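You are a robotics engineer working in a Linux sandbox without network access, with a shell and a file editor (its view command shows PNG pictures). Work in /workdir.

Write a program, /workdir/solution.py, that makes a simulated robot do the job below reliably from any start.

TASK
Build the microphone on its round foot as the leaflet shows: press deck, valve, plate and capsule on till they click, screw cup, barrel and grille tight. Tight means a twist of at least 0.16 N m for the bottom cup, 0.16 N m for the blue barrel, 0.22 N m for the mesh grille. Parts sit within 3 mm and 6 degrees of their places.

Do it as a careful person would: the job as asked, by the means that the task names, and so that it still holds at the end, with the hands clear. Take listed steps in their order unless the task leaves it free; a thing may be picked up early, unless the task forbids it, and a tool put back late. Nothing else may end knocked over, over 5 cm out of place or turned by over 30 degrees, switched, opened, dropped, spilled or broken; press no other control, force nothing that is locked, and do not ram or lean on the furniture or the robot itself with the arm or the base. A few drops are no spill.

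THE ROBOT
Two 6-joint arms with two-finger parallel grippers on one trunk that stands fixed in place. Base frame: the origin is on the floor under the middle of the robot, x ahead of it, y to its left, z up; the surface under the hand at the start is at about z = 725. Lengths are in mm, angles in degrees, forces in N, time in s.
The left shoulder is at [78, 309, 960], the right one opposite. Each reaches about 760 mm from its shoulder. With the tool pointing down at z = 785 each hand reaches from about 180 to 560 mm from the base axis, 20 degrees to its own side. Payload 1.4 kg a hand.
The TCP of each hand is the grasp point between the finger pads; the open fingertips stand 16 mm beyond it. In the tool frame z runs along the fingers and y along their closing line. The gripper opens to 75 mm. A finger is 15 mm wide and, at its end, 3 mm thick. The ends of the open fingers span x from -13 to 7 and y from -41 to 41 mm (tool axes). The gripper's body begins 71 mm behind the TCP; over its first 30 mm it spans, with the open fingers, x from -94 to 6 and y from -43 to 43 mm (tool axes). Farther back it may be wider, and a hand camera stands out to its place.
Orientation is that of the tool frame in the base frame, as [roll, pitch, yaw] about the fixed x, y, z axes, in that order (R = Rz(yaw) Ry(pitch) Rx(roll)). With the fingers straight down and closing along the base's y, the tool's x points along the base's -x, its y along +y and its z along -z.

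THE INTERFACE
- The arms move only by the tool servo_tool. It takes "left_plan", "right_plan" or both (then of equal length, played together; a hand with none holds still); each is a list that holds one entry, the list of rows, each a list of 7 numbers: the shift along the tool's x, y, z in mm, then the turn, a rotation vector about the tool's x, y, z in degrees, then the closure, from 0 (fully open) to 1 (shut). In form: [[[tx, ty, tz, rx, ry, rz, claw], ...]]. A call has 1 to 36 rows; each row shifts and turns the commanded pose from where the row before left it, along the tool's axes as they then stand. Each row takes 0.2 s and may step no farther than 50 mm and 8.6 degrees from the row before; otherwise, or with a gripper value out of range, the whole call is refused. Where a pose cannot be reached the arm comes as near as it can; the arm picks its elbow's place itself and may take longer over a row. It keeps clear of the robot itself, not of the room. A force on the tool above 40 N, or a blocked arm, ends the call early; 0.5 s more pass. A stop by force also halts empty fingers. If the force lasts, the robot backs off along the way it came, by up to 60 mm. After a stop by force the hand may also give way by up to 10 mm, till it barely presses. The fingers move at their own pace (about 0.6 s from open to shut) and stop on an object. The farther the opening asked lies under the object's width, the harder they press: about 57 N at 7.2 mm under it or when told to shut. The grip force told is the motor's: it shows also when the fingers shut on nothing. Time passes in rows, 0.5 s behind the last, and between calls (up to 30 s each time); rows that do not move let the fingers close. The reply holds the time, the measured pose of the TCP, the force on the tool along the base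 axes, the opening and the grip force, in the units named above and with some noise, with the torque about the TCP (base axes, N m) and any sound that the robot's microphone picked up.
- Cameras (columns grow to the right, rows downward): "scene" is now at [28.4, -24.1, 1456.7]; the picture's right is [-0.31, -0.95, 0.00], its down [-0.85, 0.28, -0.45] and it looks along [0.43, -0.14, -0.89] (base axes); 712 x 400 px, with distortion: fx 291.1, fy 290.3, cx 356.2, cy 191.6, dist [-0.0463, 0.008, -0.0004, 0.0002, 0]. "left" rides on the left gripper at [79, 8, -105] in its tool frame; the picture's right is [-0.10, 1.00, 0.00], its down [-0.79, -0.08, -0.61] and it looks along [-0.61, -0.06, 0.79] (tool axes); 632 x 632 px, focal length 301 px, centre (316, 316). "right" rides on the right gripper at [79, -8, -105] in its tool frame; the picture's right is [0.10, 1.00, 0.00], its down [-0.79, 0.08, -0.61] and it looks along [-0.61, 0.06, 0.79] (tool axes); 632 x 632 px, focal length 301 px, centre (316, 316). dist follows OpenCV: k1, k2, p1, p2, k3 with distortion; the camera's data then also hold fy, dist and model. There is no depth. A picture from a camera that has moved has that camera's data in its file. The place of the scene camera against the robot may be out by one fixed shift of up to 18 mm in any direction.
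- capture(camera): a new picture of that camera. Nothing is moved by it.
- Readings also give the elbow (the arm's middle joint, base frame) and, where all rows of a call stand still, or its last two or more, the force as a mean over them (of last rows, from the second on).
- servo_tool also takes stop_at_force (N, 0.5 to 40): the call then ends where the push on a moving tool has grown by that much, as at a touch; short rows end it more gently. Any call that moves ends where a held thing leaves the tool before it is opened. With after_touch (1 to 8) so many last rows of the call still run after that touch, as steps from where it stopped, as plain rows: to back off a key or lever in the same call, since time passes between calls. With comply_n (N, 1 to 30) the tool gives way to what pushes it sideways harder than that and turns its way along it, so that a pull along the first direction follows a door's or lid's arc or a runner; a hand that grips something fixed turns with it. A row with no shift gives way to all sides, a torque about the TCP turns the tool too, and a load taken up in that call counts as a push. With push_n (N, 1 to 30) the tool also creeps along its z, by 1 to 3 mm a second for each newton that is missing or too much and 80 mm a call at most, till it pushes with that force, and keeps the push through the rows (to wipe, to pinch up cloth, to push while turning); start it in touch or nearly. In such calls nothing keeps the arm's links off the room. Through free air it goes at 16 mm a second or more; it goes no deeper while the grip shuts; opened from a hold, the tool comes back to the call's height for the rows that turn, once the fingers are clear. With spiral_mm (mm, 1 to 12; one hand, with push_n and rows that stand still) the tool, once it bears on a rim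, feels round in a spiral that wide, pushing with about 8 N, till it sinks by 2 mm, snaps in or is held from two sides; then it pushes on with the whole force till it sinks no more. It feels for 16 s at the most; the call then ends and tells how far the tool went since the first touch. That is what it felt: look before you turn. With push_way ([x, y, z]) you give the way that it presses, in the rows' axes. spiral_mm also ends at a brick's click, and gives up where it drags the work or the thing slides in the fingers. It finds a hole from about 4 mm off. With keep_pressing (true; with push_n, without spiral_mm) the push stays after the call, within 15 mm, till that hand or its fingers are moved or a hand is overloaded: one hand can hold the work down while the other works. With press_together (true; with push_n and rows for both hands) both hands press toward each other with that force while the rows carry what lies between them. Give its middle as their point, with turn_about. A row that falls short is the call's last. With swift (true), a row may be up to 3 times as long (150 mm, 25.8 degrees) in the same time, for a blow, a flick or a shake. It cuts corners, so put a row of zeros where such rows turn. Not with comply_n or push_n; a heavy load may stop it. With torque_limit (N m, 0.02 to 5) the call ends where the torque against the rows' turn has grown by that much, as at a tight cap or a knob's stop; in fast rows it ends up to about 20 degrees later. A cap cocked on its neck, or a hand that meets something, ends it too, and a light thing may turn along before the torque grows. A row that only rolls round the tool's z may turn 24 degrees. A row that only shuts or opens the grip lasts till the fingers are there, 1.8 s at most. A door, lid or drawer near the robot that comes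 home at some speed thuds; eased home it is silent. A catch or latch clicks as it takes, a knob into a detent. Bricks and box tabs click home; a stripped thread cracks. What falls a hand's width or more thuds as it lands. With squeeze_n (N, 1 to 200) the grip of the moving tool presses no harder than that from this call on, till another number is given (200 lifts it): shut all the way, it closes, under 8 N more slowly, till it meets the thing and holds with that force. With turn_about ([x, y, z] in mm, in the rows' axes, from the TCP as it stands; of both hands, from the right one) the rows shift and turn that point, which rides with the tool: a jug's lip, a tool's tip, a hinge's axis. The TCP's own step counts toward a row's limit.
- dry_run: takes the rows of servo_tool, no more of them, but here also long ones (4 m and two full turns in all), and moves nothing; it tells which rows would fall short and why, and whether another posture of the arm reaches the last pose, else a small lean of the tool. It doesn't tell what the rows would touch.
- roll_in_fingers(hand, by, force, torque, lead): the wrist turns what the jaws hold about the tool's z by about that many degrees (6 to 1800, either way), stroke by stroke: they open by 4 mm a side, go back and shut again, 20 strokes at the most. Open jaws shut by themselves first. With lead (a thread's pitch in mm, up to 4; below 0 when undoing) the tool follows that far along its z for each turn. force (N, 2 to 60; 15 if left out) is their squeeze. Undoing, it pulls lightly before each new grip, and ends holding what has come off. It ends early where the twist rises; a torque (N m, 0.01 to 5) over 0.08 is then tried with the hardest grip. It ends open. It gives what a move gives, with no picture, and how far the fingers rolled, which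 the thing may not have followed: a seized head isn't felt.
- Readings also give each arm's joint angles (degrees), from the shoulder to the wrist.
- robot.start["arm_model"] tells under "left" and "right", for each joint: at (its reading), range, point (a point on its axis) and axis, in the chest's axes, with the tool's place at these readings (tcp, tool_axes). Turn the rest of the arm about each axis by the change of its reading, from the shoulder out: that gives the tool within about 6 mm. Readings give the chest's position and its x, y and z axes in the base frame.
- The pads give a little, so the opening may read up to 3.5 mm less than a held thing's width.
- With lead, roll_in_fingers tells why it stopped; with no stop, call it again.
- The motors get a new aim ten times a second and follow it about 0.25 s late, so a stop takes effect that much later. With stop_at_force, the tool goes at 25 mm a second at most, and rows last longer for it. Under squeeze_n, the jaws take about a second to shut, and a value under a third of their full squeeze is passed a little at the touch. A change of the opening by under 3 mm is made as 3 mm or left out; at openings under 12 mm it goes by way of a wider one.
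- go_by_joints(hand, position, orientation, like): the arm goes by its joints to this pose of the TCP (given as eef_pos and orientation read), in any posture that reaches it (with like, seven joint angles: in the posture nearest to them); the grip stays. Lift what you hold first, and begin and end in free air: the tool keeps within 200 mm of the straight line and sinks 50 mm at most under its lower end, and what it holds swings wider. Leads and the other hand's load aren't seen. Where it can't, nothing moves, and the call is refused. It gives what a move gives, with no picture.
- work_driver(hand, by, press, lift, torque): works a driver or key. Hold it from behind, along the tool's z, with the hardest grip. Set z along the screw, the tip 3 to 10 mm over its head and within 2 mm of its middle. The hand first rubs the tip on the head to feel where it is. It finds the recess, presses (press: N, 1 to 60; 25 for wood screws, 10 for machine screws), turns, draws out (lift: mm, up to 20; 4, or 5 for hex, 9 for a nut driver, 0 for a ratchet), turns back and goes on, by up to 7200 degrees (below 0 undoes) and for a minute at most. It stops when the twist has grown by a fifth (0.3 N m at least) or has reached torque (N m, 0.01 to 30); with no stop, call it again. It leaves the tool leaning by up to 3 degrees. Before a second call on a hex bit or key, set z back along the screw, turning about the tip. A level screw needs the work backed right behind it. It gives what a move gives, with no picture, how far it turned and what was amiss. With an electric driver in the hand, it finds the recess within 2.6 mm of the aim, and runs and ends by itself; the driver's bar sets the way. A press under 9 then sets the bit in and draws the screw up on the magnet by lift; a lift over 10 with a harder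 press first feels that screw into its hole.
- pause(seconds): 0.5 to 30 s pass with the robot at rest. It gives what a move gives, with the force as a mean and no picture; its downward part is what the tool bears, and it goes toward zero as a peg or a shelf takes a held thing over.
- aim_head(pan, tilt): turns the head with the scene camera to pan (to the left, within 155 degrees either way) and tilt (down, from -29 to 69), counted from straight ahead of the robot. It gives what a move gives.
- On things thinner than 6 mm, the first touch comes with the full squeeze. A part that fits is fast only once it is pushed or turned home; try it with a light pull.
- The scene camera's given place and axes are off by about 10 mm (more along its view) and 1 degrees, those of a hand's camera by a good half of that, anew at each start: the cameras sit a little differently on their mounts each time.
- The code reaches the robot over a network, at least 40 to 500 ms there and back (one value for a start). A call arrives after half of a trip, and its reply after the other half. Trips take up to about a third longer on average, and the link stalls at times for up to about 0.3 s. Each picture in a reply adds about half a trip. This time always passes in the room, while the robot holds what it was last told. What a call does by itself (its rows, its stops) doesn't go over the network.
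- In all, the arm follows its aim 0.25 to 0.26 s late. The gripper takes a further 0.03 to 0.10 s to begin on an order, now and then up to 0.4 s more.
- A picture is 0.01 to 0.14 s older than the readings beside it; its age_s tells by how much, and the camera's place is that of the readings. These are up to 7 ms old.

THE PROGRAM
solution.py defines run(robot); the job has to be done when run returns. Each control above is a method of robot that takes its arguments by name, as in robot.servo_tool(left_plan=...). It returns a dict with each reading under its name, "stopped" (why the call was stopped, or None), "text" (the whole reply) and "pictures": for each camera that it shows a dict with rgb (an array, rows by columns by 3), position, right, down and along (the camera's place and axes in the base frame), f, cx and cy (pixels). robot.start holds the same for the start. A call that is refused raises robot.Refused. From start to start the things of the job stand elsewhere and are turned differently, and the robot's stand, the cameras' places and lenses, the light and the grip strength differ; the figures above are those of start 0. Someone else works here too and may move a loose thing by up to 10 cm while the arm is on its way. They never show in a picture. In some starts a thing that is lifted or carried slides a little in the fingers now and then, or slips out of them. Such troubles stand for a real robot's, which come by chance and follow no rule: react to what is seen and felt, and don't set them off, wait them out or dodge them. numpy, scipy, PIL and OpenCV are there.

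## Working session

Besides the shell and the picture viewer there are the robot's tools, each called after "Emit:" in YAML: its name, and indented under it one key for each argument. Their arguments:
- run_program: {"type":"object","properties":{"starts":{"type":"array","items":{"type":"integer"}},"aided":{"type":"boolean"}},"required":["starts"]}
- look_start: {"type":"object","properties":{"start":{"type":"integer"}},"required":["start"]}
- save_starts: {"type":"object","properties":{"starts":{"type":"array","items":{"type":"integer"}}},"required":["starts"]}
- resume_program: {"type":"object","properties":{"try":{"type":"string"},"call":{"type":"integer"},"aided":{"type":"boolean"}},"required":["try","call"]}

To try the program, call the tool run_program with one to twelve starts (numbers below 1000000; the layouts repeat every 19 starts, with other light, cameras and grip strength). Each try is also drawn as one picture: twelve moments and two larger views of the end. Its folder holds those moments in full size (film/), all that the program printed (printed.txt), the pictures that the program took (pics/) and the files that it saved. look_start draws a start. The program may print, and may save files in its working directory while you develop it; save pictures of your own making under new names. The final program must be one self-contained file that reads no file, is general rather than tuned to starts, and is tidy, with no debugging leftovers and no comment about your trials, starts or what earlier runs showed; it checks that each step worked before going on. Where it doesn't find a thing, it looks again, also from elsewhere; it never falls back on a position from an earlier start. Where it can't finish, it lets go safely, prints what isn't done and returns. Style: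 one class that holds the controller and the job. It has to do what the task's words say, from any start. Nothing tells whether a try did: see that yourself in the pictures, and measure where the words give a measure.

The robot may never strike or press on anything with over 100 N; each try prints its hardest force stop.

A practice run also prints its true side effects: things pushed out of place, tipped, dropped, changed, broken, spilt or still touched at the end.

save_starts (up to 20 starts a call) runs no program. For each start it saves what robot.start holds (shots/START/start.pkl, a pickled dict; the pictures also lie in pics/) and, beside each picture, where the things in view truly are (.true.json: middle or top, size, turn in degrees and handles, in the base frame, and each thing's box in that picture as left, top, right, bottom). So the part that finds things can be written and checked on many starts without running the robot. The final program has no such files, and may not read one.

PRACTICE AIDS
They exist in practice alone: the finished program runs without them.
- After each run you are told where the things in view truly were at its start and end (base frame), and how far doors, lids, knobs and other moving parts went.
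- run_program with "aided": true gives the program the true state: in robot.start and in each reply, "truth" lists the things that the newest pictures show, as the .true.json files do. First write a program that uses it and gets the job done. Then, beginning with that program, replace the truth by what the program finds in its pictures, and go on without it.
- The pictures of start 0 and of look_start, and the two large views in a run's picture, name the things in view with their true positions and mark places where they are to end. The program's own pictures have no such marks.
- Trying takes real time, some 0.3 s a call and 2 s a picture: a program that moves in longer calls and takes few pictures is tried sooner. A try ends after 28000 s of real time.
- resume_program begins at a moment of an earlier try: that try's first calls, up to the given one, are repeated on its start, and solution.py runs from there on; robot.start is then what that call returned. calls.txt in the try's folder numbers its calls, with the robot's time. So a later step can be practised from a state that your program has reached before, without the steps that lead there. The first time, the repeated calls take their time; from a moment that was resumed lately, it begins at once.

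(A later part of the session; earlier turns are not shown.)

```bash
cd /workdir; cat src/p_hand.py
```

```text
    # ------------------------------------------------------------ taking and putting down

    def look(self, hand, *names):
        """Takes a picture, and learns from the named things and those near by."""
        view = self.photograph(hand)
        eye = self.camera(view)[:3, 3]
        self.observe(view, hand)
        others = [n for n, t in self.things.items() if n not in (*names, "board") and not (t.lost or t.holder)]
        for name in sorted(others, key=lambda n: length(self.middle(n) - eye))[:3]:
            self.observe(view, name, least=0.45)
        for name in names:
            self.observe(view, name)
            if self.things[name].holder != "foot":
                self.mind_slide(view, name)
        return view

    def mind_slide(self, view, name):
        """Follows a thing that fits the view clearly better some way off its estimate."""
        doubt = self.slide_doubt(name, 4, 8)
        fit = self.compare(view, name, doubt)
        if fit and fit.score > view.found.get(name, 0.3) + 0.08:
            self.add_doubt(name, doubt + np.outer(fit.x, fit.x))
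            self.observe(view, name)

    def slide_doubt(self, name, shift, angle):
        """The covariance of a slide of a thing on its support, or between the fingers."""
        thing = self.things[name]
        if thing.holder not in HANDS:
            return level_spread(self.pose(name), thing.middle, [shift, shift, 0], [0, 0, angle])
        to_thing = adjoint(inv(thing.pose))
        return to_thing @ spread(shift * np.array([1, 0.1, 1]), angle * np.array([0.2, 1, 0.3])) @ to_thing.T

    def loosen(self, name, shift, angle):
        self.add_doubt(name, self.slide_doubt(name, shift, angle))

    def sight(self, hand, name):
        """Measures a thing from near by; False if it turns out to lie quite otherwise than thought."""
        thing = self.things[name]
        self.loosen(name, 2 * (not thing.holder), 2)
        view = self.look(hand, name)
        moved = not thing.holder and self.reconsider(view, name)
        if name not in view.found and not thing.holder:
            thing.lost = True
            raise RuntimeError(f"the {name} isn't where it was")
        return not (name == "valve" and not thing.holder and self.check_pins(view) or moved)

    def approach(self, name, pick):
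        """Comes close over a thing; False if that shows that the pick doesn't suit."""
        hand = pick.hand
        self.travel(hand, self.joints_for(hand, rise(55) @ self.pose(name) @ pick.grasp), pick.opening)
        if not self.sight(hand, name):
            return False
        self.line(hand, rise(20) @ self.pose(name) @ pick.grasp)
        return self.sight(hand, name)

    def pinch(self, name, pick):
        hand, arm, part = pick.hand, self.arms[pick.hand], PARTS[name]
        self.line(hand, rise(5) @ self.pose(name) @ pick.grasp, step=12)
        self.settle(hand, rise(4) @ self.pose(name) @ pick.grasp, 2, tries=2)
        self.line(hand, self.pose(name) @ pick.grasp, step=4)
        self.settle(hand, self.pose(name) @ pick.grasp, 1)
        off = gap(np.eye(4), inv(self.tool(hand)) @ self.pose(name) @ pick.grasp)
        width = self.grip(hand, 0, part.squeeze)
        if not part.width - 5 < width < part.width + 3:
            self.let_go(hand, pick.opening)
            raise RuntimeError(f"the fingers missed the {name}")
        arm.taken_from = self.pose(name)
        self.set_thing(name, nudge(off * [1, 0, 1, 0, 1, 0]) @ inv(pick.grasp), np.zeros((6, 6)), hand)
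        self.loosen(name, 1.2, 2)
        arm.held, arm.held_width, arm.load_point = name, width, np.zeros(3)

    def take(self, name, pick):
        self.pinch(name, pick)
        self.line(pick.hand, rise(55) @ self.tool(pick.hand))
        if not self.check_hold(pick.hand):
            raise RuntimeError(f"the {name} doesn't lie right in the fingers")

    def check_hold(self, hand):
        """Measures how the held thing lies between the fingers; False if it isn't to be made out."""
        name = self.arms[hand].held
        for shift, angle in ((0.5, 1), (4, 10)):
            self.loosen(name, shift, angle)
            if name in self.look(hand, name).found:
                return True
        return False

    def note_loss(self, hand):
        """The fingers have shut on nothing: the thing has stayed in its fit, or has fallen."""
        arm = self.arms[hand]
        name, arm.held, arm.load = arm.held, None, 0
        if name != "foot" and self.is_in(name):
            self.hand_to_stack(name)
        else:
            self.set_thing(name, self.pose(name), spread(30, 30))
            self.things[name].lost = True
            self.fallen.add(name)
        raise RuntimeError(f"the {name} has slipped out of the fingers")

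    def lean_on(self, hand, force):
        """Sets the downward force on the held part, from where the arm has got to."""
        arm = self.arms[hand]
        arm.load, arm.load_point = -force, self.things[arm.held].pose[:3, 3]
        arm.way = np.sign(joint_torques(hand, arm.q, arm.load_point, -force * UP)) * [0, 1, 1, 0, 0, 0]
        change = arm.motors + self.lead(hand, arm.q, arm.way) - arm.aim
        n = int(np.abs(change).max() / 2) + 1
        return self.send(hand, [arm.aim + change * (k + 1) / n for k in range(n)])

    def let_go(self, hand, opening, height=45):
        """Opens the fingers and lifts them clear."""
        self.arms[hand].held, self.arms[hand].load = None, 0
        self.grip(hand, opening)
        self.line(hand, rise(height) @ self.tool(hand))

    def put_down(self, name, pose):
        hand, thing = self.things[name].holder, self.things[name]
        self.travel(hand, self.joints_for(hand, rise(40) @ pose @ inv(thing.pose)))
        self.check_hold(hand)
        self.line(hand, rise(8) @ pose @ inv(thing.pose))
        self.settle(hand, rise(7) @ pose @ inv(thing.pose), 2.5, tries=2)
        self.line(hand, rise(-4) @ pose @ inv(thing.pose), step=5)
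        self.leave(name, pose)

    def leave(self, name, pose, doubt=2):
        """Lets go of a thing that has come to rest on the table about as meant."""
        hand, thing = self.things[name].holder, self.things[name]
        rest = frame(p=(self.middle(name) - apply(pose, thing.middle)) * [1, 1, 0]) @ pose
        self.set_thing(name, rest, level_spread(rest, thing.middle, [doubt, doubt, 0.1], [0.1, 0.1, 3]))
        self.let_go(hand, min(75, PARTS[name].width + 16))
        self.sight(hand, name)

    # ------------------------------------------------------------ fitting parts

    def watch(self, hand, target, work):
        """Puts an idle hand where its camera sees a point from the side, clear of the other arm's postures."""
        arm, worker = self.arms[hand], OTHER[hand]
        toward = heading(target - SHOULDERS[hand])
        q = np.random.default_rng(0).uniform([toward - 70, -50, -30, -60, -75, -105], [toward + 70, 60, 75, 78, 75, 105],
                                             (40000, 6))
        q = np.vstack([arm.q, q[joint_room(q) > 8]])
        cameras = self.base(hand) @ forward(hand, q + arm.errors[1]) @ MOUNTS[hand]
        rays, own_ray = target - cameras[:, :3, 3], target - apply(self.tool(worker, work[0]), MOUNTS[worker][:3, 3])
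        aside = lean(rays, cameras[:, :3, 2])
        cost = (length(rays) / 15 + (np.abs(lean(rays) - 100) - 10).clip(0) / 4 + np.abs(q - arm.q).max(1) / 25
                + 6 * np.cos((heading(rays) - heading(own_ray)) * RAD) ** 2 + (aside - 25).clip(0) / 3)
        cost[0] -= 3
        order = np.flatnonzero((aside < 38) & (length(rays) < 400) & (length(rays) > 150))
        order = order[np.argsort(cost[order])]
        for group in np.array_split(order, len(order) // 60 + 1):
            group = group[self.apart(hand, q[group], work) > ARMS_APART]
            for k in group[self.clearance(hand, q[group], 75) > 25]:
                eye = cameras[k, :3, 3]
                probes = target + 28 * unit((eye - target) * [1, 1, 0]) + np.outer([-15, 0, 12], UP)
                hands = (inv(self.tool(hand, q[k])), 75), (inv(self.tool(worker, work[0])), self.arms[worker].width)
                if not any(hidden(gripper(width), apply(T, probes), apply(T, eye)).any() for T, width in hands):
                    with suppress(RuntimeError):
                        return k == 0 or self.travel(hand, q[k], 75)
        return self.travel(hand, REST[hand], 75)

    def look_at_work(self, name):
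        """Measures a part against the stack with both cameras."""
        return any([name in self.look(hand, *self.fitted, name).found for hand in HANDS])

    def seat(self, name):
        """The seat that is nearest to the part's present pose."""
        seats = self.seats(name)
        seat = seats[(seats[:, :3, 0] @ self.pose(name)[:3, 0]).argmax()]
        return seat if name == "card" else seat @ spin(heading((inv(seat) @ self.pose(name))[:3, 0]))

    def tool_at_seat(self, name, height):
        return self.seat(name) @ rise(height) @ inv(self.things[name].pose)

    def work_postures(self, name):
        """The easiest seat for the held part, and the arm's postures there, with those of a screw's stroke."""
        part, thing = PARTS[name], self.things[name]
        seats, strains = self.seats(name), self.seat_strain(name, thing.holder, inv(thing.pose), -3)
        for reach in range(STROKE // 10 if part.joint == "screw" else 0, -1, -1):
            costs = np.max([np.roll(strains, k) for k in range(reach + 1)], 0)
            if costs.min() < np.inf:
                seat, heights = seats[costs.argmin()], np.array([part.entry + 4, part.over + HEADROOM, 0])
                poses = np.r_[seat @ rise(heights), seat @ spin(np.linspace(-10 * reach, 0, reach // 3, endpoint=False))]
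                return seat, self.joints_for(thing.holder, poses @ inv(thing.pose))
        raise RuntimeError(f"the {thing.holder} hand can't reach the seat of the {name}")

    def offset(self, name):
        """How far a part is from its seat."""
        return self.pose(name)[:3, 3] - self.seat(name)[:3, 3]

    def is_in(self, name):
        """Whether a part has got past the rim of its fit."""
        return (PARTS[name].on in self.fitted and length(self.offset(name)[:2]) < 4.5
                and self.offset(name)[2] < PARTS[name].entry - 2.5)

    def bring(self, name):
        """Brings the held part over its seat, with the other hand's camera looking on."""
        part, thing, hand = PARTS[name], self.things[name], self.things[name].holder
        seat, work = self.work_postures(name)
        self.travel(hand, work[1])
        self.watch(OTHER[hand], apply(seat, UP * part.entry), work)
        self.loosen(name, 0.5, 1)
        self.loosen("foot", 1, 0)
        if part.over > part.entry + 8:
            self.look_at_work(name)
            self.line(hand, self.tool_at_seat(name, part.over + 5))
            self.look_at_work(name)
            self.settle(hand, self.tool_at_seat(name, part.over + 4), 1, thing.pose[:3, 3])

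    def enter(self, name):
        """Lowers the held part into its fit; where it comes down on a rim, it is lifted and tried a little aside."""
        part, thing, hand = PARTS[name], self.things[name], self.things[name].holder
        for shift in PECKS:
            self.look_at_work(name)
            self.line(hand, self.tool_at_seat(name, part.entry + 5), step=10)
            self.look_at_work(name)
            self.dip(hand, frame(p=shift) @ self.tool_at_seat(name, part.entry), thing.pose[:3, 3], 2.5)
            if self.is_in(name) or length((self.offset(name) - shift)[:2]) < 2:
                self.line(hand, self.tool_at_seat(name, part.entry - 7), step=3)
                for force in (4, 9)[:1 + (part.joint in ("click", "push"))]:
                    if not (self.fast or self.is_in(name)):
                        self.lean_on(hand, force)
                        self.wiggle(hand)
                if self.fast or self.is_in(name):
                    return
                self.lean_on(hand, 0)
            self.line(hand, self.tool_at_seat(name, part.entry + 8), step=10)
        raise RuntimeError(f"the {name} doesn't go in")

    def wiggle(self, hand):
        """Rocks the wrist gently all round."""
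        arm, angles = self.arms[hand], np.arange(16) * np.pi / 4
        middle = arm.aim - self.lead(hand, arm.q, arm.way) + self.lead(hand, arm.q, arm.way * [1, 1, 1, 0, 0, 1])
        circle = np.c_[np.zeros((16, 3)), np.cos(angles), 1.2 * np.sin(angles), 0 * angles]
        arm.way = arm.way * [1, 1, 1, 0, 0, 1]
        self.send(hand, [*(middle + circle * np.sin(np.linspace(0.6, 2.6, 16))[:, None] * 1.5), middle], still=1)

    def lower(self, name):
        """Slides a part that has entered down as far as it goes without force."""
        hand = self.things[name].holder
        self.line(hand, self.tool_at_seat(name, min(PARTS[name].thread, self.offset(name)[2] - 1)), step=6)
        self.lean_on(hand, 4)
        self.wiggle(hand)

    def press(self, name):
        """Presses harder and harder till the part clicks."""
        hand = self.things[name].holder
        for force in range(10, 35, 4):
            if not self.lean_on(hand, force) or self.fast and force > 20:
                break

    def push_on(self, name):
        """Pushes a part that grips all the way down, till it sinks no more."""
        hand = self.things[name].holder
        for _ in range(8):
            height = self.offset(name)[2]
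            self.lean_on(hand, 10)
            self.wiggle(hand)
            if self.offset(name)[2] > height - 0.7:
                break

    def arc(self, name, way, height):
        """Postures that carry the held part's grasp round its axis, for a stroke or as far as the arm goes."""
        hand = self.things[name].holder
        poses = self.seat(name) @ spin(way * np.r_[2, np.arange(7.5, STROKE + 1, 7.5)]) @ rise(height)
        path = self.joints_for(hand, poses @ inv(self.things[name].pose))
        free = (joint_room(path) > 5) & (self.apart(hand, path, self.arms[OTHER[hand]].q) > ARMS_APART - 15)
        return path[np.minimum.accumulate(free) | (np.arange(len(path)) == 0)]

    def screw(self, name):
        """Turns the held part stroke by stroke, till the twist rises and does so again at once in a new grip."""
        part, hand = PARTS[name], self.things[name].holder
        height, was_tight = min(self.offset(name)[2], part.thread), False
        for _ in range(24):
            self.lean_on(hand, 4)
            start = self.tool(hand)
            self.follow(hand, self.arc(name, -1, self.offset(name)[2]), still=1, torque_limit=part.twist)
            tight = "torque" in (self.reply["stopped"] or "")
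            turned = (heading((inv(start) @ self.tool(hand))[:3, 0]) + 90) % 360 - 90
            self.stroke_done(name, turned)
            if tight and was_tight and turned < 30:
                self.fast = True
                return
            height, was_tight = max(height - PITCH * turned / 360, 0), tight
            self.lean_on(hand, 0)
            self.grip(hand, part.width + 12)
            back = self.arc(name, 1, height)[:7 if tight else None]
            self.follow(hand, back, still=2)
            self.settle(hand, self.tool(hand, back[-1]), 1.2, tries=3)
            self.grip(hand, 0)

    def stroke_done(self, name, turned):
        pass

    def hand_to_stack(self, name):
        self.set_thing(name, inv(self.pose("foot")) @ self.pose(name), spread([0.7, 0.7, 2], [1.5, 1.5, 3]), "foot")

    def release(self, name):
        """Leaves a part on the stack and measures how it sits there."""
        hand, opening = self.things[name].holder, min(75, PARTS[name].width + 12)
        self.lean_on(hand, 0)
        self.hand_to_stack(name)
        self.let_go(hand, opening, 25)
        self.look_at_work(name)

    def retake(self, name):
        """Takes a part that is in its fit, but not home, straight from above."""
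        picks = self.picks(name, self.pose(name))
        if not picks:
            raise RuntimeError(f"no hand can take the {name}")
        pick = min(picks, key=lambda pick: pick.cost + 2 * abs(pick.slant))
        self.approach(name, pick)
        self.pinch(name, pick)

    def confirm(self, name):
        """Checks that a part is home; one that is fast there has its place for sure."""
        fastened = PARTS[name].joint in ("click", "screw")
        if length(self.offset(name)) > 2.8 or lean(self.pose(name)[:3, 2]) > 6 or fastened and not self.fast:
            raise RuntimeError(f"the {name} isn't home")
        if fastened:
            self.set_thing(name, inv(self.pose("foot")) @ self.seat(name), spread(0.15, [0.2, 0.2, 2]), "foot")
        self.fitted.append(name)

    def mount(self, name):
        """Fits a part, from wherever an earlier try has left it."""
        part, thing = PARTS[name], self.things[name]
        if thing.holder != "foot":
            if not thing.holder:
                self.fetch(name)
            self.bring(name)
            self.fast = False
            self.enter(name)
            if not self.fast:
                self.lower(name)
            if part.joint == "click" and not self.fast and lean(-self.tool(thing.holder)[:3, 2]) > 20:
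                self.release(name)
        if thing.holder == "foot":
            self.retake(name)
        {"click": self.press, "screw": self.screw, "push": self.push_on, "drop": self.lower}[part.joint](name)
        self.release(name)
        self.confirm(name)
```

```bash
cd /workdir; cat src/r_job.py src/z_run.py; cat dev/build.py; ls dev; cat dev/show.sh
```

```text
    # ------------------------------------------------------------ the job

    def viewpoints(self, scatter=0):
        """Postures from which the hands' cameras see the whole table between them."""
        points = []
        for hand, side in zip(HANDS, (1, -1)):
            for x, y in SURVEY:
                dx, dy, yaw = self.random.uniform(-scatter, scatter, 3)
                q = inverse(hand, tool_pose(hand, np.add((x + dx, side * y + dy, 890), np.outer([0, 30, 60], UP)), yaw, 15))
                points += [(hand, posture) for posture in q[self.clearance(hand, q, 75) > 15][:1]]
        return points

    def view_from(self, hand, q):
        self.travel(hand, q, 75)
        return self.photograph(hand)

    def survey(self):
        """Finds the board and all things on and before it."""
        views = []
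        for scatter in (0, 35, 50):
            views += [self.view_from(*point) for point in self.viewpoints(scatter)]
            for hand in HANDS * (not scatter):
                self.find_fingers([view for view in views if view.hand == hand][1::3])
            if "board" in self.things or self.find_board(views):
                for name in LOOKS:
                    if name not in self.things or self.things[name].lost:
                        self.find(name, views)
                if not any(self.things[name].lost for name in PARTS):
                    break
        if "board" not in self.things:
            raise RuntimeError("the parts board isn't to be seen")

    def locate(self, name):
        """Seeks a lost part, first from the viewpoints that are nearest to where it was."""
        last = self.middle(name)
        for scatter in (0, 35, 50):
            points, views = self.viewpoints(scatter), []
            points.sort(key=lambda point: length(forward(*point)[:3, 3] - last - [30, 0, 0]))
            for point in points:
                views.append(self.view_from(*point))
                self.observe(views[-1], point[0])
                if len(views) % 3 == 0 and self.find(name, views):
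                    return
        raise RuntimeError(f"the {name} isn't to be seen")

    def choose_site(self):
        """A place for the foot that both hands reach, with few parts in the way; gives those parts."""
        sites = np.mgrid[265:311:5, -70:1:10, TABLE_Z:TABLE_Z + 1].reshape(3, -1).T
        sites = sites[apply(inv(self.pose("board")), sites)[:, 0] < -150 - 62 - 18]
        names = list(PARTS)[1:]
        near = np.array([length((sites - self.middle(n))[:, :2]) < WORK_ROOM + self.things[n].radius for n in names])
        k = (near.sum(0) + length(sites[:, :2] - (285, -30)) / 40).argmin()
        self.site = sites[k]
        return [name for name, close in zip(names, near[:, k]) if close]

    def place_foot(self, name):
        """Carries the foot to the site in one sweep: its weight bends the arm so far that a halt counts as blocked."""
        poses, options = frame(p=self.site) @ spin(np.arange(0, 360, 15)), []
        for pick in self.picks(name, self.pose(name))[:40]:
            costs = self.strain(pick.hand, poses @ pick.grasp, 42, (0, 25, 55), (name,)) + pick.cost
            options.append((costs.min(), pick, poses[costs.argmin()]))
        _, pick, pose = min(options, key=lambda option: option[0])
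        hand = pick.hand
        if not self.approach(name, pick):
            raise RuntimeError("the foot has been moved")
        self.pinch(name, pick)
        down = self.joints_for(hand, rise(np.array([30.0, 19, 10, 4, 0, -2, -3, -3])) @ pose @ pick.grasp)
        across = self.route(hand, down[0], self.arms[hand].width)
        self.make_way(hand, np.r_[across, down])
        path = np.r_[[across[0]] * 2, paced(hand, across, 30)[:-1], down]
        self.follow(hand, path, still=2, loads=FOOT_WEIGHT * np.r_[0.35, 0.7, np.ones(len(path) - 5), 0.7, 0.3, 0])
        self.leave(name, pose, doubt=5)
        if length(self.pose(name)[:2, 3] - self.site[:2]) > 20:
            raise RuntimeError("the foot hasn't got to its place")
        self.fitted.append(name)

    def fetch(self, name, just_aside=False):
        """Takes a part so that it can be fitted, putting it down for a new grasp where need be."""
        for _ in range(8):
            pick, place = self.plan(name, just_aside)
            if self.approach(name, pick):
                self.take(name, pick)
                if place is not None:
                    self.put_down(name, place)
                if place is None or just_aside:
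                    return
        raise RuntimeError(f"no hand gets a good hold of the {name}")


    def put_aside(self, name):
        self.fetch(name, just_aside=True)

    def recover(self):
        """Frees the hands after a trouble: a part stays in its fit if it is in, or else goes back where it was."""
        for hand, arm in self.arms.items():
            name = arm.held
            if name == "foot":
                self.leave(name, frame(p=self.site), doubt=10)
            elif name and self.is_in(name):
                self.release(name)
            elif name:
                self.lean_on(hand, 0)
                if PARTS[name].on in self.fitted and length(self.offset(name)[:2]) < 15:
                    self.line(hand, self.tool_at_seat(name, PARTS[name].over + HEADROOM))
                self.put_down(name, arm.taken_from)
            elif arm.width < 70 and arm.closure == 1:
                self.let_go(hand, 60, 25)

    def persist(self, step, name):
        """Does a step for a part, and tries it afresh after a trouble."""
        troubles = RuntimeError, ValueError, self.robot.Refused
        for _ in range(6):
            try:
                for needed in ("foot", name):
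                    if self.things[needed].lost:
                        self.locate(needed)
                return step(name)
            except troubles as trouble:
                print(f"Trouble: {trouble}.")
                with suppress(*troubles):
                    self.recover()
        raise RuntimeError(f"the tries with the {name} are used up")

    def withdraw(self):
        """Lowers and lets go of anything that is still held, and takes both hands clear."""
        for hand, arm in self.arms.items():
            with suppress(RuntimeError, ValueError, self.robot.Refused):
                if arm.held:
                    thing = self.things[arm.held]
                    room = self.room_at(apply(self.pose(arm.held), thing.skin), limit=300).min()
                    self.line(hand, rise(-room) @ self.tool(hand), step=8)
                    self.let_go(hand, 75)
                self.travel(hand, REST[hand], 75)

    def build(self):
        try:
            self.survey()
            for name in self.choose_site():
                self.persist(self.put_aside, name)
            self.persist(self.place_foot, "foot")
            for name in list(PARTS)[1:]:
                self.persist(self.mount, name)
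            print("The microphone is built.")
        except (RuntimeError, ValueError, self.robot.Refused) as trouble:
            print(f"Not done, as {trouble}: {', '.join(name for name in PARTS if name not in self.fitted)}.")
        self.withdraw()


def run(robot):
    MicrophoneBuilder(robot).build()
"""build.py final | build.py JOBFILE [RUN MARK]"""
import sys,glob,pickle,zlib,base64
src=''.join(open(f).read() for f in sorted(glob.glob('/workdir/src/[a-y]_*.py')))
if sys.argv[1]=='final': src+=open('/workdir/src/z_run.py').read()
else:
    tail=open('/workdir/dev/tail.py').read()
    if len(sys.argv)>2:
        d=pickle.load(open(glob.glob(f'/workdir/runs/{sys.argv[2]}*/marks.pkl')[0],'rb'))[sys.argv[3]]
        tail=tail.replace('STATE = None','STATE = '+repr(base64.b64encode(zlib.compress(pickle.dumps(d))).decode())); print('resume at call',d['call'])
    src+=tail+open(sys.argv[1]).read()
open('/workdir/solution.py','w').write(src); compile(src,'solution.py','exec'); print('built',src.count('\n'),'lines')
ba.py
base0.py
base1.py
build.py
ed.py
exp1.py
fake.py
lib.py
off.py
p_head.py
shapes.py
show.sh
tail.py
vis.py
viz.py
#!/bin/bash
# show.sh RUN FROMMARK [TOMARK] [exclude-regex]
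sed -n "/^== $2/,/^== ${3:-NOPE}/p" runs/$1*/full.txt | grep -v "${4:-^   look\|settle\|truth foot}" | sed 's/; the commanded pose is now the measured one//; s/the \(left\|right\) tool went since the first touch/went/; s/stopped in row \([0-9]*\) (\(left\|right\) hand)/row\1/g; s/  */ /g' | cut -c1-${W:-170}
```

```bash
cd /workdir; cat dev/tail.py; cat /tmp/j_all.py; cat dev/lib.py; cat dev/fake.py; cat dev/ed.py; ls runs; df -h /workdir | tail -1; free -m
```

```text
# ================================================================ development only
import pickle, time, zlib, base64, traceback
np.set_printoptions(precision=2, suppress=True, linewidth=220)
STD = {'stopped', 'text', 'time', 'chest position', 'chest axes', 'head pan, tilt', 'truth', 'pictures', 'taken', 'stops so far'}
FULL={'foot':'round microphone foot','cup':'bottom cup','transformer':'copper transformer','deck':'valve deck','valve':'slim glass valve','barrel':'blue barrel','plate':'capsule plate','capsule':'gold capsule','ring':'red trim ring','grille':'mesh grille','windscreen':'yellow windscreen','card':'green circuit card','board':'microphone parts board'}
HEIGHT=dict(foot=49,cup=28,transformer=22,deck=30,valve=42,barrel=108,plate=23,capsule=40,ring=9,grille=66,windscreen=54,card=60,board=24)
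STATE = None
MAXTROUBLE = 4


class Rec:
    def __init__(s, r):
        s.r = r; s.start = r.start; s.Refused = r.Refused; s.log = [('start', {}, r.start, None)]
        s.truth = {t['name']: t for t in r.start.get('truth', [])}; s.b = None; s.base = 0; s.notes = []; s.marks = {}; s.t = r.start.get('time', 0)
    def n(s): return s.base + len(s.log) - 1
    def __getattr__(s, n):
        def f(**k):
            st = s.b.dump(n == 'capture') if s.b else None
            o = getattr(s.r, n)(**k); s.log.append((n, k, o, st)); s.t = o.get('time', s.t)
            for t in o.get('truth', []): s.truth[t['name']] = t
            ex = {a: b for a, b in o.items() if a not in STD and not a.startswith(('left_', 'right_')) and 'joints allow' not in a}
            if ex or o['stopped']: print('   !', s.n(), n, o.get('time'), ex or o['stopped'])
            return o
        return f
    def save(s):
        pickle.dump(s.log, open('log.pkl', 'wb')); pickle.dump(s.marks, open('marks.pkl', 'wb'))


class Dev(MicrophoneBuilder):
    def dump(s, full=True):
        import copy
        d = dict(arms={h: dict(vars(a)) for h, a in s.arms.items()})
        if full:
            d.update(cov=s.cov, things={n: dict({k: v for k, v in vars(t).items() if k not in ('shape', 'skin', 'hull', 'middle', 'radius', 'height')}) for n, t in s.things.items()},
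                     rest={k: v for k, v in vars(s).items() if k not in ('robot', 'arms', 'things', 'cov', 'reply', 'views')})
        return copy.deepcopy(d)
    def load(s, d):
        for h, a in d['arms'].items(): vars(s.arms[h]).update(a)
        s.cov = d['cov'].copy(); s.things = {n: Record(**t, **vars(model_of(n))) for n, t in d['things'].items()}; vars(s).update(d['rest'])
    def mark(s, tag):
        r = s.robot; r.marks[tag] = dict(s.dump(), call=r.n(), reply={k: v for k, v in s.reply.items() if k not in ('pictures', 'arm_model')}, truth=dict(r.truth))
        print(f'== {tag} call {r.n()} t {r.t}'); s.last_mark = tag
    def true_pose(s, n):
        t = s.robot.truth[FULL[n]]
        R = turn('z', t['yaw'] + (90 if n == 'board' else 0)) @ turn('x', t['tilt'])
        if n == 'barrel' and t['tilt'] > 60: R = turn('z', t['yaw']) @ turn('y', 90)
        return frame(R, t['centre']) @ rise(-HEIGHT[n] / 2)
    def init_from_truth(s, views):
        off = s.things['board'].pose @ inv(s.true_pose('board'))
        print('board', gap(s.true_pose('board'), s.things['board'].pose)[:3])
        for n in PARTS:
            if FULL[n] not in s.robot.truth: print('NO TRUTH', n); continue
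            T = off @ s.true_pose(n)
            s.set_thing(n, T, level_spread(T, UP * HEIGHT[n] / 2, [3, 3, .7], [.5, .5, 3] if T[2, 2] > .99 else 3))
        for v in views:
            s.revisit(v)
            for n in PARTS:
                if n in s.things and length(s.middle(n) - s.camera(v)[:3, 3]) < 380: MicrophoneBuilder.observe(s, v, n, .4)
        for h in HANDS: s.fade_drift(h, 0)
    def tr(s, *names):
        for n in names:
            t = s.robot.truth.get(FULL[n])
            if t: print('   truth', n, t['centre'], 'yaw', t['yaw'], 'tilt', t['tilt'], t['foot_top_z'], {k: v for k, v in t.items() if k not in ('name', 'centre', 'yaw', 'tilt', 'foot_top_z', 'size', 'box')}, '| est', apply(s.pose(n), UP * HEIGHT[n] / 2), 'tilt %.1f' % lean(s.pose(n)[:3, 2]))
    def rel(s, n, tag=''):
        X = inv(s.seat(n)) @ s.pose(n); h = s.things[n].holder
        print('   rel', tag, n, X[:3, 3], 'tilt', X[:2, 2] / RAD, 't', s.robot.t, *(['F', s.arms[h].force, s.reply[h + '_torque'], 'w', s.arms[h].width] if h in HANDS else []))
    def compare(s, view, name, *a):
        view.last = MicrophoneBuilder.compare(s, view, name, *a); return view.last
    def observe(s, view, name, *a, **k):
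        X0 = inv(s.camera(view)) @ s.pose(name) if name not in HANDS else None
        r = MicrophoneBuilder.observe(s, view, name, *a, **k)
        if view.last is not None and hasattr(view, 'notes'):
            d = length(apply(inv(s.camera(view)) @ s.pose(name) - X0, s.things[name].middle)) if X0 is not None else 0
            view.notes.append(f"{name[:5]} {view.last.score:.2f}/{view.last.surprise:.0f}/{d:.1f}{'' if r else '!'}")
        return r
    def mind_slide(s, view, name):
        p = s.things[name].pose; MicrophoneBuilder.mind_slide(s, view, name); d = gap(p, s.things[name].pose)
        if np.abs(d).max() > 1e-6: print('   SLIDE', name, apply(s.things[name].pose - p, s.things[name].middle), d[3:] / RAD)
    def photograph(s, hand):
        v = MicrophoneBuilder.photograph(s, hand); v.notes = s.robot.notes = []; return v
    def look(s, hand, *names, **k):
        r = MicrophoneBuilder.look(s, hand, *names, **k)
        print('   look', s.robot.n(), hand[0], ' '.join(s.robot.notes)); return r
    def find(s, name, views):
        r = MicrophoneBuilder.find(s, name, views); t = s.robot.truth.get(FULL.get(name))
        s.finds = getattr(s, 'finds', []) + [f"{name[:4]}{s.last_score * 100:.0f}{'' if r else '!'}" + (lambda e: f" E{e:.0f}" if e > 9 else '')(length(apply(s.true_pose('board') @ inv(s.pose('board')), s.middle(name)) - t['centre']) if t and FULL['board'] in s.robot.truth else 0)]
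        if name == 'stand' or len(views) < 12: print('   found', ' '.join(s.finds)); s.finds = []
        return r
    def reconsider(s, view, name):
        p, f = s.pose(name), view.found.get(name, 0); r = MicrophoneBuilder.reconsider(s, view, name)
        if r or not f or (s.rival[1] or 0) > f + .07: print('   reconsider', name, r, 'was %.2f' % f, 'rival', np.array(s.rival, float), 'shift', apply(s.pose(name) - p, s.things[name].middle), 'turn %.0f' % lean(p[:3, 2], s.pose(name)[:3, 2]))
        return r
    def check_pins(s, view): r = MicrophoneBuilder.check_pins(s, view); print('   pins %.2f' % s.pins, r); return r
    def settle(s, hand, T, within, point=np.zeros(3), tries=6, dipping=False):
        n = s.robot.n(); m0 = s.corrections(hand, T, point, dipping)[1]; r = MicrophoneBuilder.settle(s, hand, T, within, point, tries, dipping)
        print(f'   settle {hand[0]} {s.robot.n() - n} calls miss {m0:.2f} -> {s.corrections(hand, T, point, dipping)[1]:.2f}', apply(T - s.tool(hand), point), 't', s.robot.t); return r
    def held(s, tag, hand):
        if s.arms[hand].held in PARTS and s.arms[hand].held != 'foot' and 'foot' in s.fitted: s.rel(s.arms[hand].held, tag)
    def dip(s, hand, *a): r = MicrophoneBuilder.dip(s, hand, *a); s.held('dipped', hand); return r
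    def wiggle(s, hand): s.held('pre-wiggle', hand); MicrophoneBuilder.wiggle(s, hand); s.held('wiggled', hand)
    def enter(s, name): MicrophoneBuilder.enter(s, name); s.rel(name, 'entered'); s.mark(name + '_in')
    def lean_on(s, hand, f, *a):
        r = MicrophoneBuilder.lean_on(s, hand, f, *a)
        if f > 5: s.held(f'lean {f}', hand)
        return r
    def stroke_done(s, name, turned):
        a = s.arms[s.things[name].holder]; s.rel(name, f'stroke {turned:.0f} lag {(a.aim - a.motors)[5]:.1f}')
        if name != 'cup' or s.reply['stopped']: s.robot.capture(camera=OTHER[s.things[name].holder]); s.tr(name, 'foot')
    def bring(s, name): s.tr(name); s.mark(name + '_held'); MicrophoneBuilder.bring(s, name)
    def confirm(s, name): s.mark(name + '_left'); MicrophoneBuilder.confirm(s, name); s.mark(name + '_done')
    def place_foot(s, name): print('site', s.site); MicrophoneBuilder.place_foot(s, name); s.tr('foot'); s.mark('foot')
    def survey(s): MicrophoneBuilder.survey(s); s.mark('surveyed')
    def recover(s):
        e = __import__('sys').exc_info(); print('TROUBLE', s.robot.n(), repr(e[1]), ' < '.join(f'{f.name}:{f.lineno}' for f in traceback.extract_tb(e[2])[::-1][:4])); s.mark(f'trouble{s.robot.n()}')
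        s.troubles = getattr(s, 'troubles', 0) + 1
        if s.troubles > MAXTROUBLE: raise KeyError('too many troubles')
        MicrophoneBuilder.recover(s)
    def resume(s):
        if 'foot' not in s.fitted:
            for n in s.choose_site(): s.persist(s.put_aside, n)
            s.persist(s.place_foot, 'foot')
        for n in PARTS:
            if n not in s.fitted: s.persist(s.mount, n)
        s.withdraw(); print('> built', s.robot.t)
    def release(s, name): MicrophoneBuilder.release(s, name); s.rel(name, 'left'); s.tr(name, 'foot')
    def grip(s, hand, *a, **k):
        r = MicrophoneBuilder.grip(s, hand, *a, **k); print('   grip', hand[0], a, r, s.reply[hand + '_gripper_force'], 't', s.robot.t); return r
    def plan(s, name, *a, **k):
        t = time.process_time(); p, to = MicrophoneBuilder.plan(s, name, *a, **k); X = s.pose(name) @ p.grasp
        print(f'   plan {name} {time.process_time() - t:.1f}s {p.hand} rank {p.kind[1]:.0f} slant {p.slant:.0f} steep {lean(-X[:3, 2]):.0f} open {p.opening:.0f} cost {p.cost:.0f}',
              'fit' if to is None else f'-> {"up" if to[2, 2] > .9 else "LIE"} {to[0, 3]:.0f},{to[1, 3]:.0f}')
        return p, to
    def watch(s, hand, target, *a, **k):
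        t = time.process_time(); r = MicrophoneBuilder.watch(s, hand, target, *a, **k); ray = target - apply(s.tool(hand), MOUNTS[hand][:3, 3])
        print(f'   watch {hand} {r} {time.process_time() - t:.1f}s dist {length(ray):.0f} slope {lean(ray) - 90:.0f} bearing {heading(ray):.0f} q', s.arms[hand].q); return r


LINES, real, LOUD, LIMIT = [], print, ('CRASH', 'TROUBLE', '>'), 1200
def run(robot):
    global print
    print = lambda *a, **k: LINES.append(' '.join(map(str, a)))
    robot = Rec(robot)
    try:
        if STATE:
            d = pickle.loads(zlib.decompress(base64.b64decode(STATE)))
            robot.start = dict(d['reply']); robot.base = d['call']; robot.truth = dict(d['truth']); robot.t = d['reply']['time']
        b = Dev(robot)
        if STATE: b.load(d)
        robot.b = b
        job(b)
    except Exception:
        print('CRASH', ' < '.join(f'{f.name}:{f.lineno}' for f in traceback.extract_tb(__import__('sys').exc_info()[2])[::-1]), repr(__import__('sys').exc_info()[1]))
    finally:
        print('> last mark', list(robot.marks)[-1:]); robot.save(); print = real; open('full.txt', 'w').write('\n'.join(LINES))
        print('\n'.join(l[:200] for l in LINES if l.startswith(LOUD))[-LIMIT:])

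def job(b):
    if not STATE: b.survey()
    b.resume()
"""loads the sources into one namespace for offline work"""
import glob,pickle,sys,time
from PIL import Image
_src=''.join(open(_f).read() for _f in sorted(glob.glob('/workdir/src/[a-y]_*.py')))
import os; _p=f'/tmp/all{os.getpid()%7}.py'; open(_p,'w').write(_src); exec(compile(_src,_p,'exec'))
np.set_printoptions(precision=2, suppress=True, linewidth=200)
def sheet(ims,n,path='/tmp/a.png'):
    ims=list(ims)
    while len(ims)%n: ims.append(np.zeros_like(ims[0]))
    Image.fromarray(np.vstack([np.hstack(ims[i:i+n]) for i in range(0,len(ims),n)])).save(path)
def zoom(v,items,c,r,out=400,gamma=0.7,text='',blockers=()):
    z=out/(2*r); o=np.array(c)-r
    M=np.array([[z,0,(.5-o[0])*z-.5],[0,z,(.5-o[1])*z-.5]])
    im=cv2.warpAffine((255*(v.rgb/255.)**gamma).astype(np.uint8),M,(out,out),flags=cv2.INTER_CUBIC)
    for k,(sh,T) in enumerate(items):
        P,D,W=visible_edges(v,sh,T,[b for j,b in enumerate(items) if j!=k]+list(blockers))
        for u in (project(v,apply(T,P))-o+.5)*z-.5:
            if 0<=u[0]<out-1 and 0<=u[1]<out-1: im[int(u[1]+.5):int(u[1]+.5)+1+(z>3),int(u[0]+.5):int(u[0]+.5)+1+(z>3)]=[(255,0,255),(0,255,0),(0,255,255)][k%3]
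    im=np.ascontiguousarray(im[::-1,::-1])
    if text: cv2.putText(im,text,(3,14),0,.45,(0,0,0),3); cv2.putText(im,text,(3,14),0,.45,(255,255,0),1)
    return im
def view_of(pic): return make_view(pic['rgb'],pic['f'],np.array([pic['cx'],pic['cy']])-.5)
def read_pose(r,h): return frame(Rotation.from_euler('xyz',r[h+'_orientation'],degrees=True).as_matrix(),r[h+'_eef_pos'])
FULL={'foot':'round microphone foot','cup':'bottom cup','transformer':'copper transformer','deck':'valve deck','valve':'slim glass valve','barrel':'blue barrel','plate':'capsule plate','capsule':'gold capsule','ring':'red trim ring','grille':'mesh grille','windscreen':'yellow windscreen','card':'green circuit card','board':'microphone parts board'}
HEIGHT=dict(foot=49,cup=28,transformer=22,deck=30,valve=42,barrel=108,plate=23,capsule=40,ring=9,grille=66,windscreen=54,card=60,board=24)
import json
def truth_of(s):
    d={}
    for c in ['scene','left','right']:
        for t in json.load(open(f'/workdir/shots/{s}/pics/000_{c}.true.json'))['things']: d.setdefault(t['name'],t)
    return {n:d[f] for n,f in FULL.items() if f in d}
def true_pose(n,t):
    R=turn('z',t['yaw']+(90 if n in('board','barrel') else 0))@turn('x',t['tilt'])
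    return frame(R,t['centre'])@rise(-HEIGHT[n]/2)
def survey_of(s,cls=None):
    f=sorted(glob.glob(f'/workdir/runs/0[01][0-9]_start{s}/log.pkl')); f=[x for x in f if x.split('/')[-2][:3] in('008','009','010')][0]
    L=pickle.load(open(f,'rb'))
    class R: start=L[0][2]
    b=(cls or MicrophoneBuilder)(R); views=[]; T={}
    for n,k,o,st in L:
        for t in o.get('truth',[]): T[t['name']]=t
        if n=='capture': views.append(b.view_of(k['camera'],o['pictures'][k['camera']]))
        else: b.read(o)
        if len(views)==8: break
    return b,views,{n:T[f] for n,f in FULL.items() if f in T}
def true_pose2(n,t):
    if n=='barrel' and t['tilt']>60: return frame(turn('z',t['yaw'])@turn('y',90),t['centre'])@rise(-54)
    return true_pose(n,t)
SURV=[s for s in range(19) if glob.glob(f'/workdir/runs/008_start{s}')+glob.glob(f'/workdir/runs/009_start{s}')+glob.glob(f'/workdir/runs/010_start{s}')]
def plot(series,w=300,h=300,title='',lim=None,dots=False):
    im=np.full((h,w,3),255,np.uint8); P=np.vstack(series); lo,hi=(P.min(0),P.max(0)) if lim is None else map(np.array,lim)
    f=lambda p:((np.array(p)-lo)/(hi-lo+1e-9)*[w-20,-(h-20)]+[10,h-10])
    for a in (0,1):
        st=10**np.floor(np.log10((hi-lo)[a]+1e-9)); st=st/2 if (hi-lo)[a]/st<3 else st
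        for v in np.arange(np.ceil(lo[a]/st)*st,hi[a]+1e-9,st):
            p0,p1=lo.astype(float).copy(),hi.astype(float).copy(); p0[a]=p1[a]=v
            cv2.line(im,tuple(f(p0).astype(int)),tuple(f(p1).astype(int)),(215,215,215),1); cv2.putText(im,f'{v:g}'[:5],tuple((f(p0)+[1,-1]).astype(int)),0,.3,(90,90,90),1)
    C=[(255,0,0),(0,150,0),(0,0,255),(200,120,0),(200,0,200),(0,170,170),(0,0,0),(130,130,130),(120,60,0),(100,100,255)]
    for k,s in enumerate(series):
        if dots:
            for p in f(s): cv2.circle(im,tuple(p.astype(int)),2,C[k%10],-1)
        else: cv2.polylines(im,[(f(s)*16).astype(np.int32)],False,C[k%10],1,cv2.LINE_AA,4)
    cv2.putText(im,title,(30,12),0,.42,(0,0,0),1); return im
def load_log(run): return pickle.load(open(glob.glob(f'/workdir/runs/{run}*/log.pkl')[0],'rb'))
def state_at(L,c,base=0):
    """builder with the state just before capture c, and the view"""
    n,k,o,st=L[c-base]
    prev=[x for x in L[:c-base] if 'left_eef_pos' in x[2]]
    b=MicrophoneBuilder.__new__(MicrophoneBuilder); b.arms={h:Record(**a) for h,a in st['arms'].items()}
    b.cov=st['cov'].copy(); b.things={n:Record(**t,**vars(model_of(n))) for n,t in st['things'].items()}; vars(b).update(st['rest'])
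    v=b.view_of(k['camera'],o['pictures'][k['camera']]); return b,v,o
def shot(L,c,name,mm=40,out=450,over=(),base=0,dz=0,gamma=.7):
    b,v,o=state_at(L,c,base); back=inv(b.camera(v)); p=apply(back,b.middle(name)+UP*dz)
    return zoom(v,[(b.things[n].shape,back@b.pose(n)) for n in over],project(v,p),mm*v.focal/p[2],out,gamma,text=str(c))
def surveyed(s,cls=None):
    st=pickle.load(open(f'/tmp/surv{s}.pkl','rb')); cls=cls or MicrophoneBuilder
    b=cls.__new__(cls); b.arms={h:Record(**a) for h,a in st['arms'].items()}; b.cov=st['cov']; b.fitted=[]; b.fallen=set()
    b.things={'board':Record(slot=st['board'][1],pose=st['board'][0],holder=None,lost=False,**vars(model_of('board')))}
    views=[]
    for h,q,rgb,f,c in st['views']:
        v=make_view(rgb,f,c); v.hand,v.q,v.grippers=h,q,{k:gripper(75.) for k in HANDS}; views.append(v)
    return b,views,st['T']
def survey_of(s,cls=None):
    f=sorted(glob.glob(f'/workdir/runs/0[01][0-9]_start{s}/log.pkl')); f=[x for x in f if x.split('/')[-2][:3] in('008','009','010','014')][0]
    L=pickle.load(open(f,'rb'))
    class R: start=L[0][2]
    b=(cls or MicrophoneBuilder)(R); views=[]; T={}
    for n,k,o,st in L:
        for t in o.get('truth',[]): T[t['name']]=t
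        if n=='capture': views.append(b.view_of(k['camera'],o['pictures'][k['camera']]))
        else: b.read(o)
        if len(views)==8: break
    return b,views,{n:T[f] for n,f in FULL.items() if f in T}
SURV=list(range(16))+[17]
"""kinematic stand-in that only catches typos and unreachable poses: fake.py START..."""
exec(open('/workdir/dev/lib.py').read())
class Fake:
    class Refused(Exception): pass
    def __init__(s,n=0):
        s.start=pickle.load(open(f'/workdir/shots/0/start.pkl','rb'))
        s.st={k:v for k,v in s.start.items() if k not in('arm_model','truth','pictures')}; s.T={h:read_pose(s.start,h) for h in HANDS}; s.name='foot'; s.n=0; s.calls=0
    def out(s,dt,**k):
        for h in HANDS:
            T=s.T[h]; s.st[h+'_eef_pos']=list(T[:3,3]); s.st[h+'_orientation']=list(Rotation.from_matrix(T[:3,:3]).as_euler('xyz',degrees=True))
        s.st['time']=round(s.st['time']+dt,1); s.calls+=1; return dict(s.st,**k)
    def servo_tool(s,**k):
        for h in HANDS:
            if h+'_plan' in k:
                rows=k[h+'_plan'][0]; assert 1<=len(rows)<=36
                if 'torque_limit' in k:
                    s.n+=1
                    if s.n%4 in(3,0): return s.out(1,stopped='torque')
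                for r in rows:
                    assert length(r[:3])<=50 and length(r[3:6])<=8.6 and 0<=r[6]<=1,r
                    T=s.T[h]@nudge(np.r_[r[:3],np.radians(r[3:6])])
                    if joint_room(inverse(h,T))<-1: print('FAKE: short',inverse(h,T)); return s.out(1,stopped='x')
                    s.T[h]=T
                s.st[h+'_gripper_width']=max(75*(1-r[6]),PARTS[s.name].width if r[6]==1 else 0)
        return s.out(.2*len(rows)+.7,**({'heard':'snap'} if s.b.arms[h].load<-12 or s.b.arms[OTHER[h]].load<-12 else {}))
    def go_by_joints(s,hand,position,orientation,like):
        s.T[hand]=frame(Rotation.from_euler('xyz',orientation,degrees=True).as_matrix(),position); return s.out(1)
class B(MicrophoneBuilder):
    def lead(s,h,q,w): return np.zeros(6)
    def look(s,hand,*n): return Record(found=dict.fromkeys(s.things,1))
    def sight(s,h,n): return True
    def survey(s):
        _,_,T=surveyed(s.no)
        for n in FULL:
            if n in T: s.set_thing(n,true_pose2(n,T[n]),spread(1,1))
            else: s.set_thing(n,frame(p=(450+len(s.things)*3,-300+40*len(s.things),737)),spread(1,1))
        s.set_thing('rack',s.pose('card'),spread(1,1))
    def pinch(s,name,p): s.robot.name=name; MicrophoneBuilder.pinch(s,name,p)
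    def plan(s,name,*a):
        t=time.process_time(); p,to=MicrophoneBuilder.plan(s,name,*a); s.txt.append(f"{name[:4]}:{p.hand[0]}{p.slant:.0f}"+('' if to is None else '^' if to[2,2]>.9 else '_')); return p,to
    def stroke_done(s,name,t):
        if s.robot.n%4==2: s.txt.append(f'({t:.0f})')
    def screw(s,name):
        MicrophoneBuilder.screw(s,name); s.things[name].pose=inv(s.tool(s.things[name].holder))@s.seat(name)
for no in map(int,sys.argv[1:]):
    f=Fake(); b=f.b=B(f); b.no=no; b.txt=[]; t0=time.time(); b.build(); print(no,' '.join(b.txt),'| sim',f.st['time'],'calls',f.calls,'cpu %.0f'%(time.time()-t0),flush=True)
def sub(f,a,b):
    f='/workdir/src/'+f if '/' not in f else f
    s=open(f).read(); assert a in s,(f,a); assert s.count(a)==1,('ambiguous',f,a); open(f,'w').write(s.replace(a,b,1))
def between(f,a,z,b):
    f='/workdir/src/'+f if '/' not in f else f
    s=open(f).read(); i=s.index(a); j=s.index(z,i) if z else len(s); open(f,'w').write(s[:i]+b+s[j:])
002_start0
003_start0
004_start0
005_start0
006_start0
007_start0
008_start0
008_start12
008_start3
008_start7
009_start1
009_start10
009_start11
009_start13
009_start14
009_start15
009_start2
009_start4
009_start5
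009_start6
009_start8
009_start9
010_start0
010_start13
010_start5
010_start8
011_start16
011_start17
011_start18
012_start16
012_start17
012_start18
013_start16
013_start17
014_start0
014_start12
014_start17
014_start6
015_start0
015_start11
015_start14
015_start5
015_start6
015_start8
016_start3
016_start8
017_start19
017_start24
017_start27
017_start31
018_start31
019_start19
019_start24
019_start27
019_start31
020_start38
020_start41
020_start42
020_start43
020_start46
020_start50
/dev/vda        252G  6.6G   75G   9% /
               total        used        free      shared  buff/cache   available
Mem:            3984         346        3338          13         526        3638
Swap:              0           0           0
```

```bash
cd /workdir; W=150 dev/show.sh 020_start50 ring_done NOPE | head -150
```

```text
== ring_done call 651 t 1253.5
 plan grille 1.0s right rank 1 slant 60 steep 31 open 69 cost 24 -> up 290,-220
 SLIDE grille [-0.96 -1.05 -2.98] [-0.66 -1.67 4.39]
 grip r (0, 200) 46.0 59.4 t 1275.1
 grip r (63,) 63.0 0.1 t 1291.4
 plan grille 0.5s right rank 0 slant 0 steep 0 open 69 cost 10 fit
 grip r (0, 200) 45.5 59.9 t 1311.2
 truth grille [292.0, -212.0, 814.0] yaw -63.0 tilt 0 [781.0, 847.0] {} | est [ 289.92 -218.35 816.09] tilt 0.3
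== grille_held call 682 t 1313.3
 watch left True 0.3s dist 196 slope 25 bearing -88 q [-14.75 41.54 32.01 51.42 -69.52 -48.63]
 rel dipped grille [-0.34 -0.48 15.3 ] tilt [-0.3 1.04] t 1343.9 F [-1. -1.4 0. ] [0.0, 0.03, 0.02] w 45.5
 rel entered grille [ 0.59 -1.62 9.23] tilt [-0.09 0.4 ] t 1345.9 F [ 3.2 3.1 -0.3] [-0.07, 0.04, 0.0] w 45.5
== grille_in call 700 t 1345.9
 rel pre-wiggle grille [ 0.91 -0.53 4.31] tilt [-0.15 0.06] t 1348.7 F [1.3 0. 7.4] [-0.05, 0.16, -0.05] w 45.5
 rel wiggled grille [ 1.06 -0.84 4.01] tilt [-0.19 0.16] t 1353.0 F [-0.4 -1.5 7.7] [-0.01, 0.07, 0.0] w 45.5
 rel stroke 149 lag 2.0 grille [0.13 0.42 4.16] tilt [-0.67 0.21] t 1359.5 F [2.5 0.7 4. ] [0.43, -0.11, 0.05] w 45.5
 truth grille [286.0, -23.0, 919.0] yaw -68.0 tilt 0 [886.0, 952.0] {} | est [283.94 -29.49 919.99] tilt 0.2
 grip r (59,) 59.5 0.0 t 1362.2
 grip r (0,) 45.5 60.0 t 1372.1
 rel stroke 149 lag 1.8 grille [-1.32 -0.72 3.1 ] tilt [-0.28 0.52] t 1378.7 F [2.3 2.1 3.5] [0.17, 0.04, 0.06] w 45.5
 truth grille [286.0, -24.0, 918.0] yaw 142.0 tilt 0 [885.0, 951.0] {} | est [285.47 -29.13 918.93] tilt 0.3
 grip r (59,) 59.5 0.0 t 1381.2
 grip r (0,) 46.0 60.3 t 1389.8
 rel stroke 149 lag 1.7 grille [-0.84 -0.19 2.66] tilt [-0.49 0.31] t 1396.3 F [3.1 2.2 4. ] [0.38, -0.03, 0.09] w 45.8
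 truth grille [286.0, -23.0, 918.0] yaw -8.0 tilt 0 [885.0, 951.0] {} | est [284.98 -29.34 918.49] tilt 0.1
 grip r (59,) 58.8 0.1 t 1398.9
 grip r (0,) 45.5 59.9 t 1407.4
 rel stroke 149 lag 1.6 grille [-0.61 -0.15 0.85] tilt [-0.47 0.3 ] t 1414.0 F [3.9 2.7 4. ] [0.3, 0.14, 0.08] w 45.5
 truth grille [286.0, -24.0, 917.0] yaw -156.0 tilt 0 [884.0, 950.0] {} | est [284.76 -29.28 916.68] tilt 0.0
 grip r (59,) 59.5 0.0 t 1417.1
 grip r (0,) 45.5 59.7 t 1427.1
 rel stroke 149 lag 2.0 grille [-1.07 -0.86 1.49] tilt [-0.55 0.49] t 1433.8 F [3.3 1.4 3.8] [0.38, 0.06, 0.06] w 45.2
 truth grille [286.0, -23.0, 916.0] yaw 54.0 tilt 0 [883.0, 950.0] {} | est [285.45 -28.89 917.32] tilt 0.2
 grip r (59,) 59.2 0.1 t 1436.5
 grip r (0,) 45.5 59.8 t 1446.5
 rel stroke 149 lag 1.8 grille [-0.83 0.33 1.7 ] tilt [-0.58 0.23] t 1453.2 F [2.6 2.1 3.2] [0.27, -0.01, 0.07] w 45.5
 truth grille [286.0, -23.0, 916.0] yaw -95.0 tilt 0 [883.0, 949.0] {} | est [284.76 -29.87 917.53] tilt 0.1
 grip r (59,) 58.5 0.0 t 1455.8
 grip r (0,) 45.5 60.1 t 1464.4
 rel stroke 149 lag 1.7 grille [-1.04 -0.14 1.11] tilt [-0.56 0.36] t 1471.0 F [1.2 2.5 3.3] [0.37, -0.01, 0.07] w 45.2
 truth grille [286.0, -23.0, 915.0] yaw 115.0 tilt 0 [882.0, 948.0] {} | est [285.13 -29.6 916.94] tilt 0.2
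 grip r (59,) 59.2 0.0 t 1473.6
 grip r (0,) 46.0 59.8 t 1483.6
 ! 765 servo_tool 1488.2 {'row12': 'the torque grew by the amount asked'}
 rel stroke 62 lag 0.0 grille [0.22 3.01 0.51] tilt [-0.99 0.33] t 1488.2 F [1.1 1.9 2.6] [0.19, -0.23, -0.36] w 45.8
 truth grille [289.0, -25.0, 915.0] yaw 54.0 tilt 0 [882.0, 948.0] {} | est [286.92 -30.18 916.36] tilt 1.2
 grip r (59,) 58.8 0.2 t 1491.1
 grip r (0,) 45.0 60.2 t 1495.4
 ! 772 servo_tool 1501.3 {'row14': 'the held thing left the tool'}
Trouble: the grille has slipped out of the fingers.
TROUBLE 772 RuntimeError('the grille has slipped out of the fingers') note_loss:1470 < send:1139 < follow:1174 < screw:1647
== trouble772 call 772 t 1501.3
 grip r (60,) 60.5 0.0 t 1502.8
 found gril13! E169
 found gril14! E166
 found gril13! E169
 found gril11! E170 gril13! E169
 found gril14! E169
 ! 814 servo_tool 1584.3 {'left hand out of reach, approached as far as the arm can': "row 4 (row 4: the arm would meet the robot's body; short by 5.0
 ! 817 servo_tool 1589.0 {'left hand out of reach, approached as far as the arm can': "row 3 (row 3: the arm would meet the robot's body; short by 4.0
Trouble: the left hand is held up on its way.
TROUBLE 818 RuntimeError('the left hand is held up on its way') travel:1195 < view_from:1727 < locate:1753 < persist:1829
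== trouble818 call 818 t 1591.0
 found gril14! E169
 found gril14! E171
 found gril13! E169
 found gril14! E170 gril19 E183
 plan grille 10.3s left rank 0 slant -98 steep 17 open 69 cost 31 -> LIE 267,373
 reconsider grille False was 0.00 rival [0.11 0.44] shift [0. 0. 0.] turn 0
Trouble: the grille isn't where it was.
TROUBLE 851 RuntimeError("the grille isn't where it was") sight:1417 < approach:1424 < fetch:1794 < mount:1699
== trouble851 call 851 t 1664.5
CRASH recover:1977 < persist:1834 < resume:1984 < job:2020 < run:2011 KeyError('too many troubles')
> last mark ['trouble851']
```

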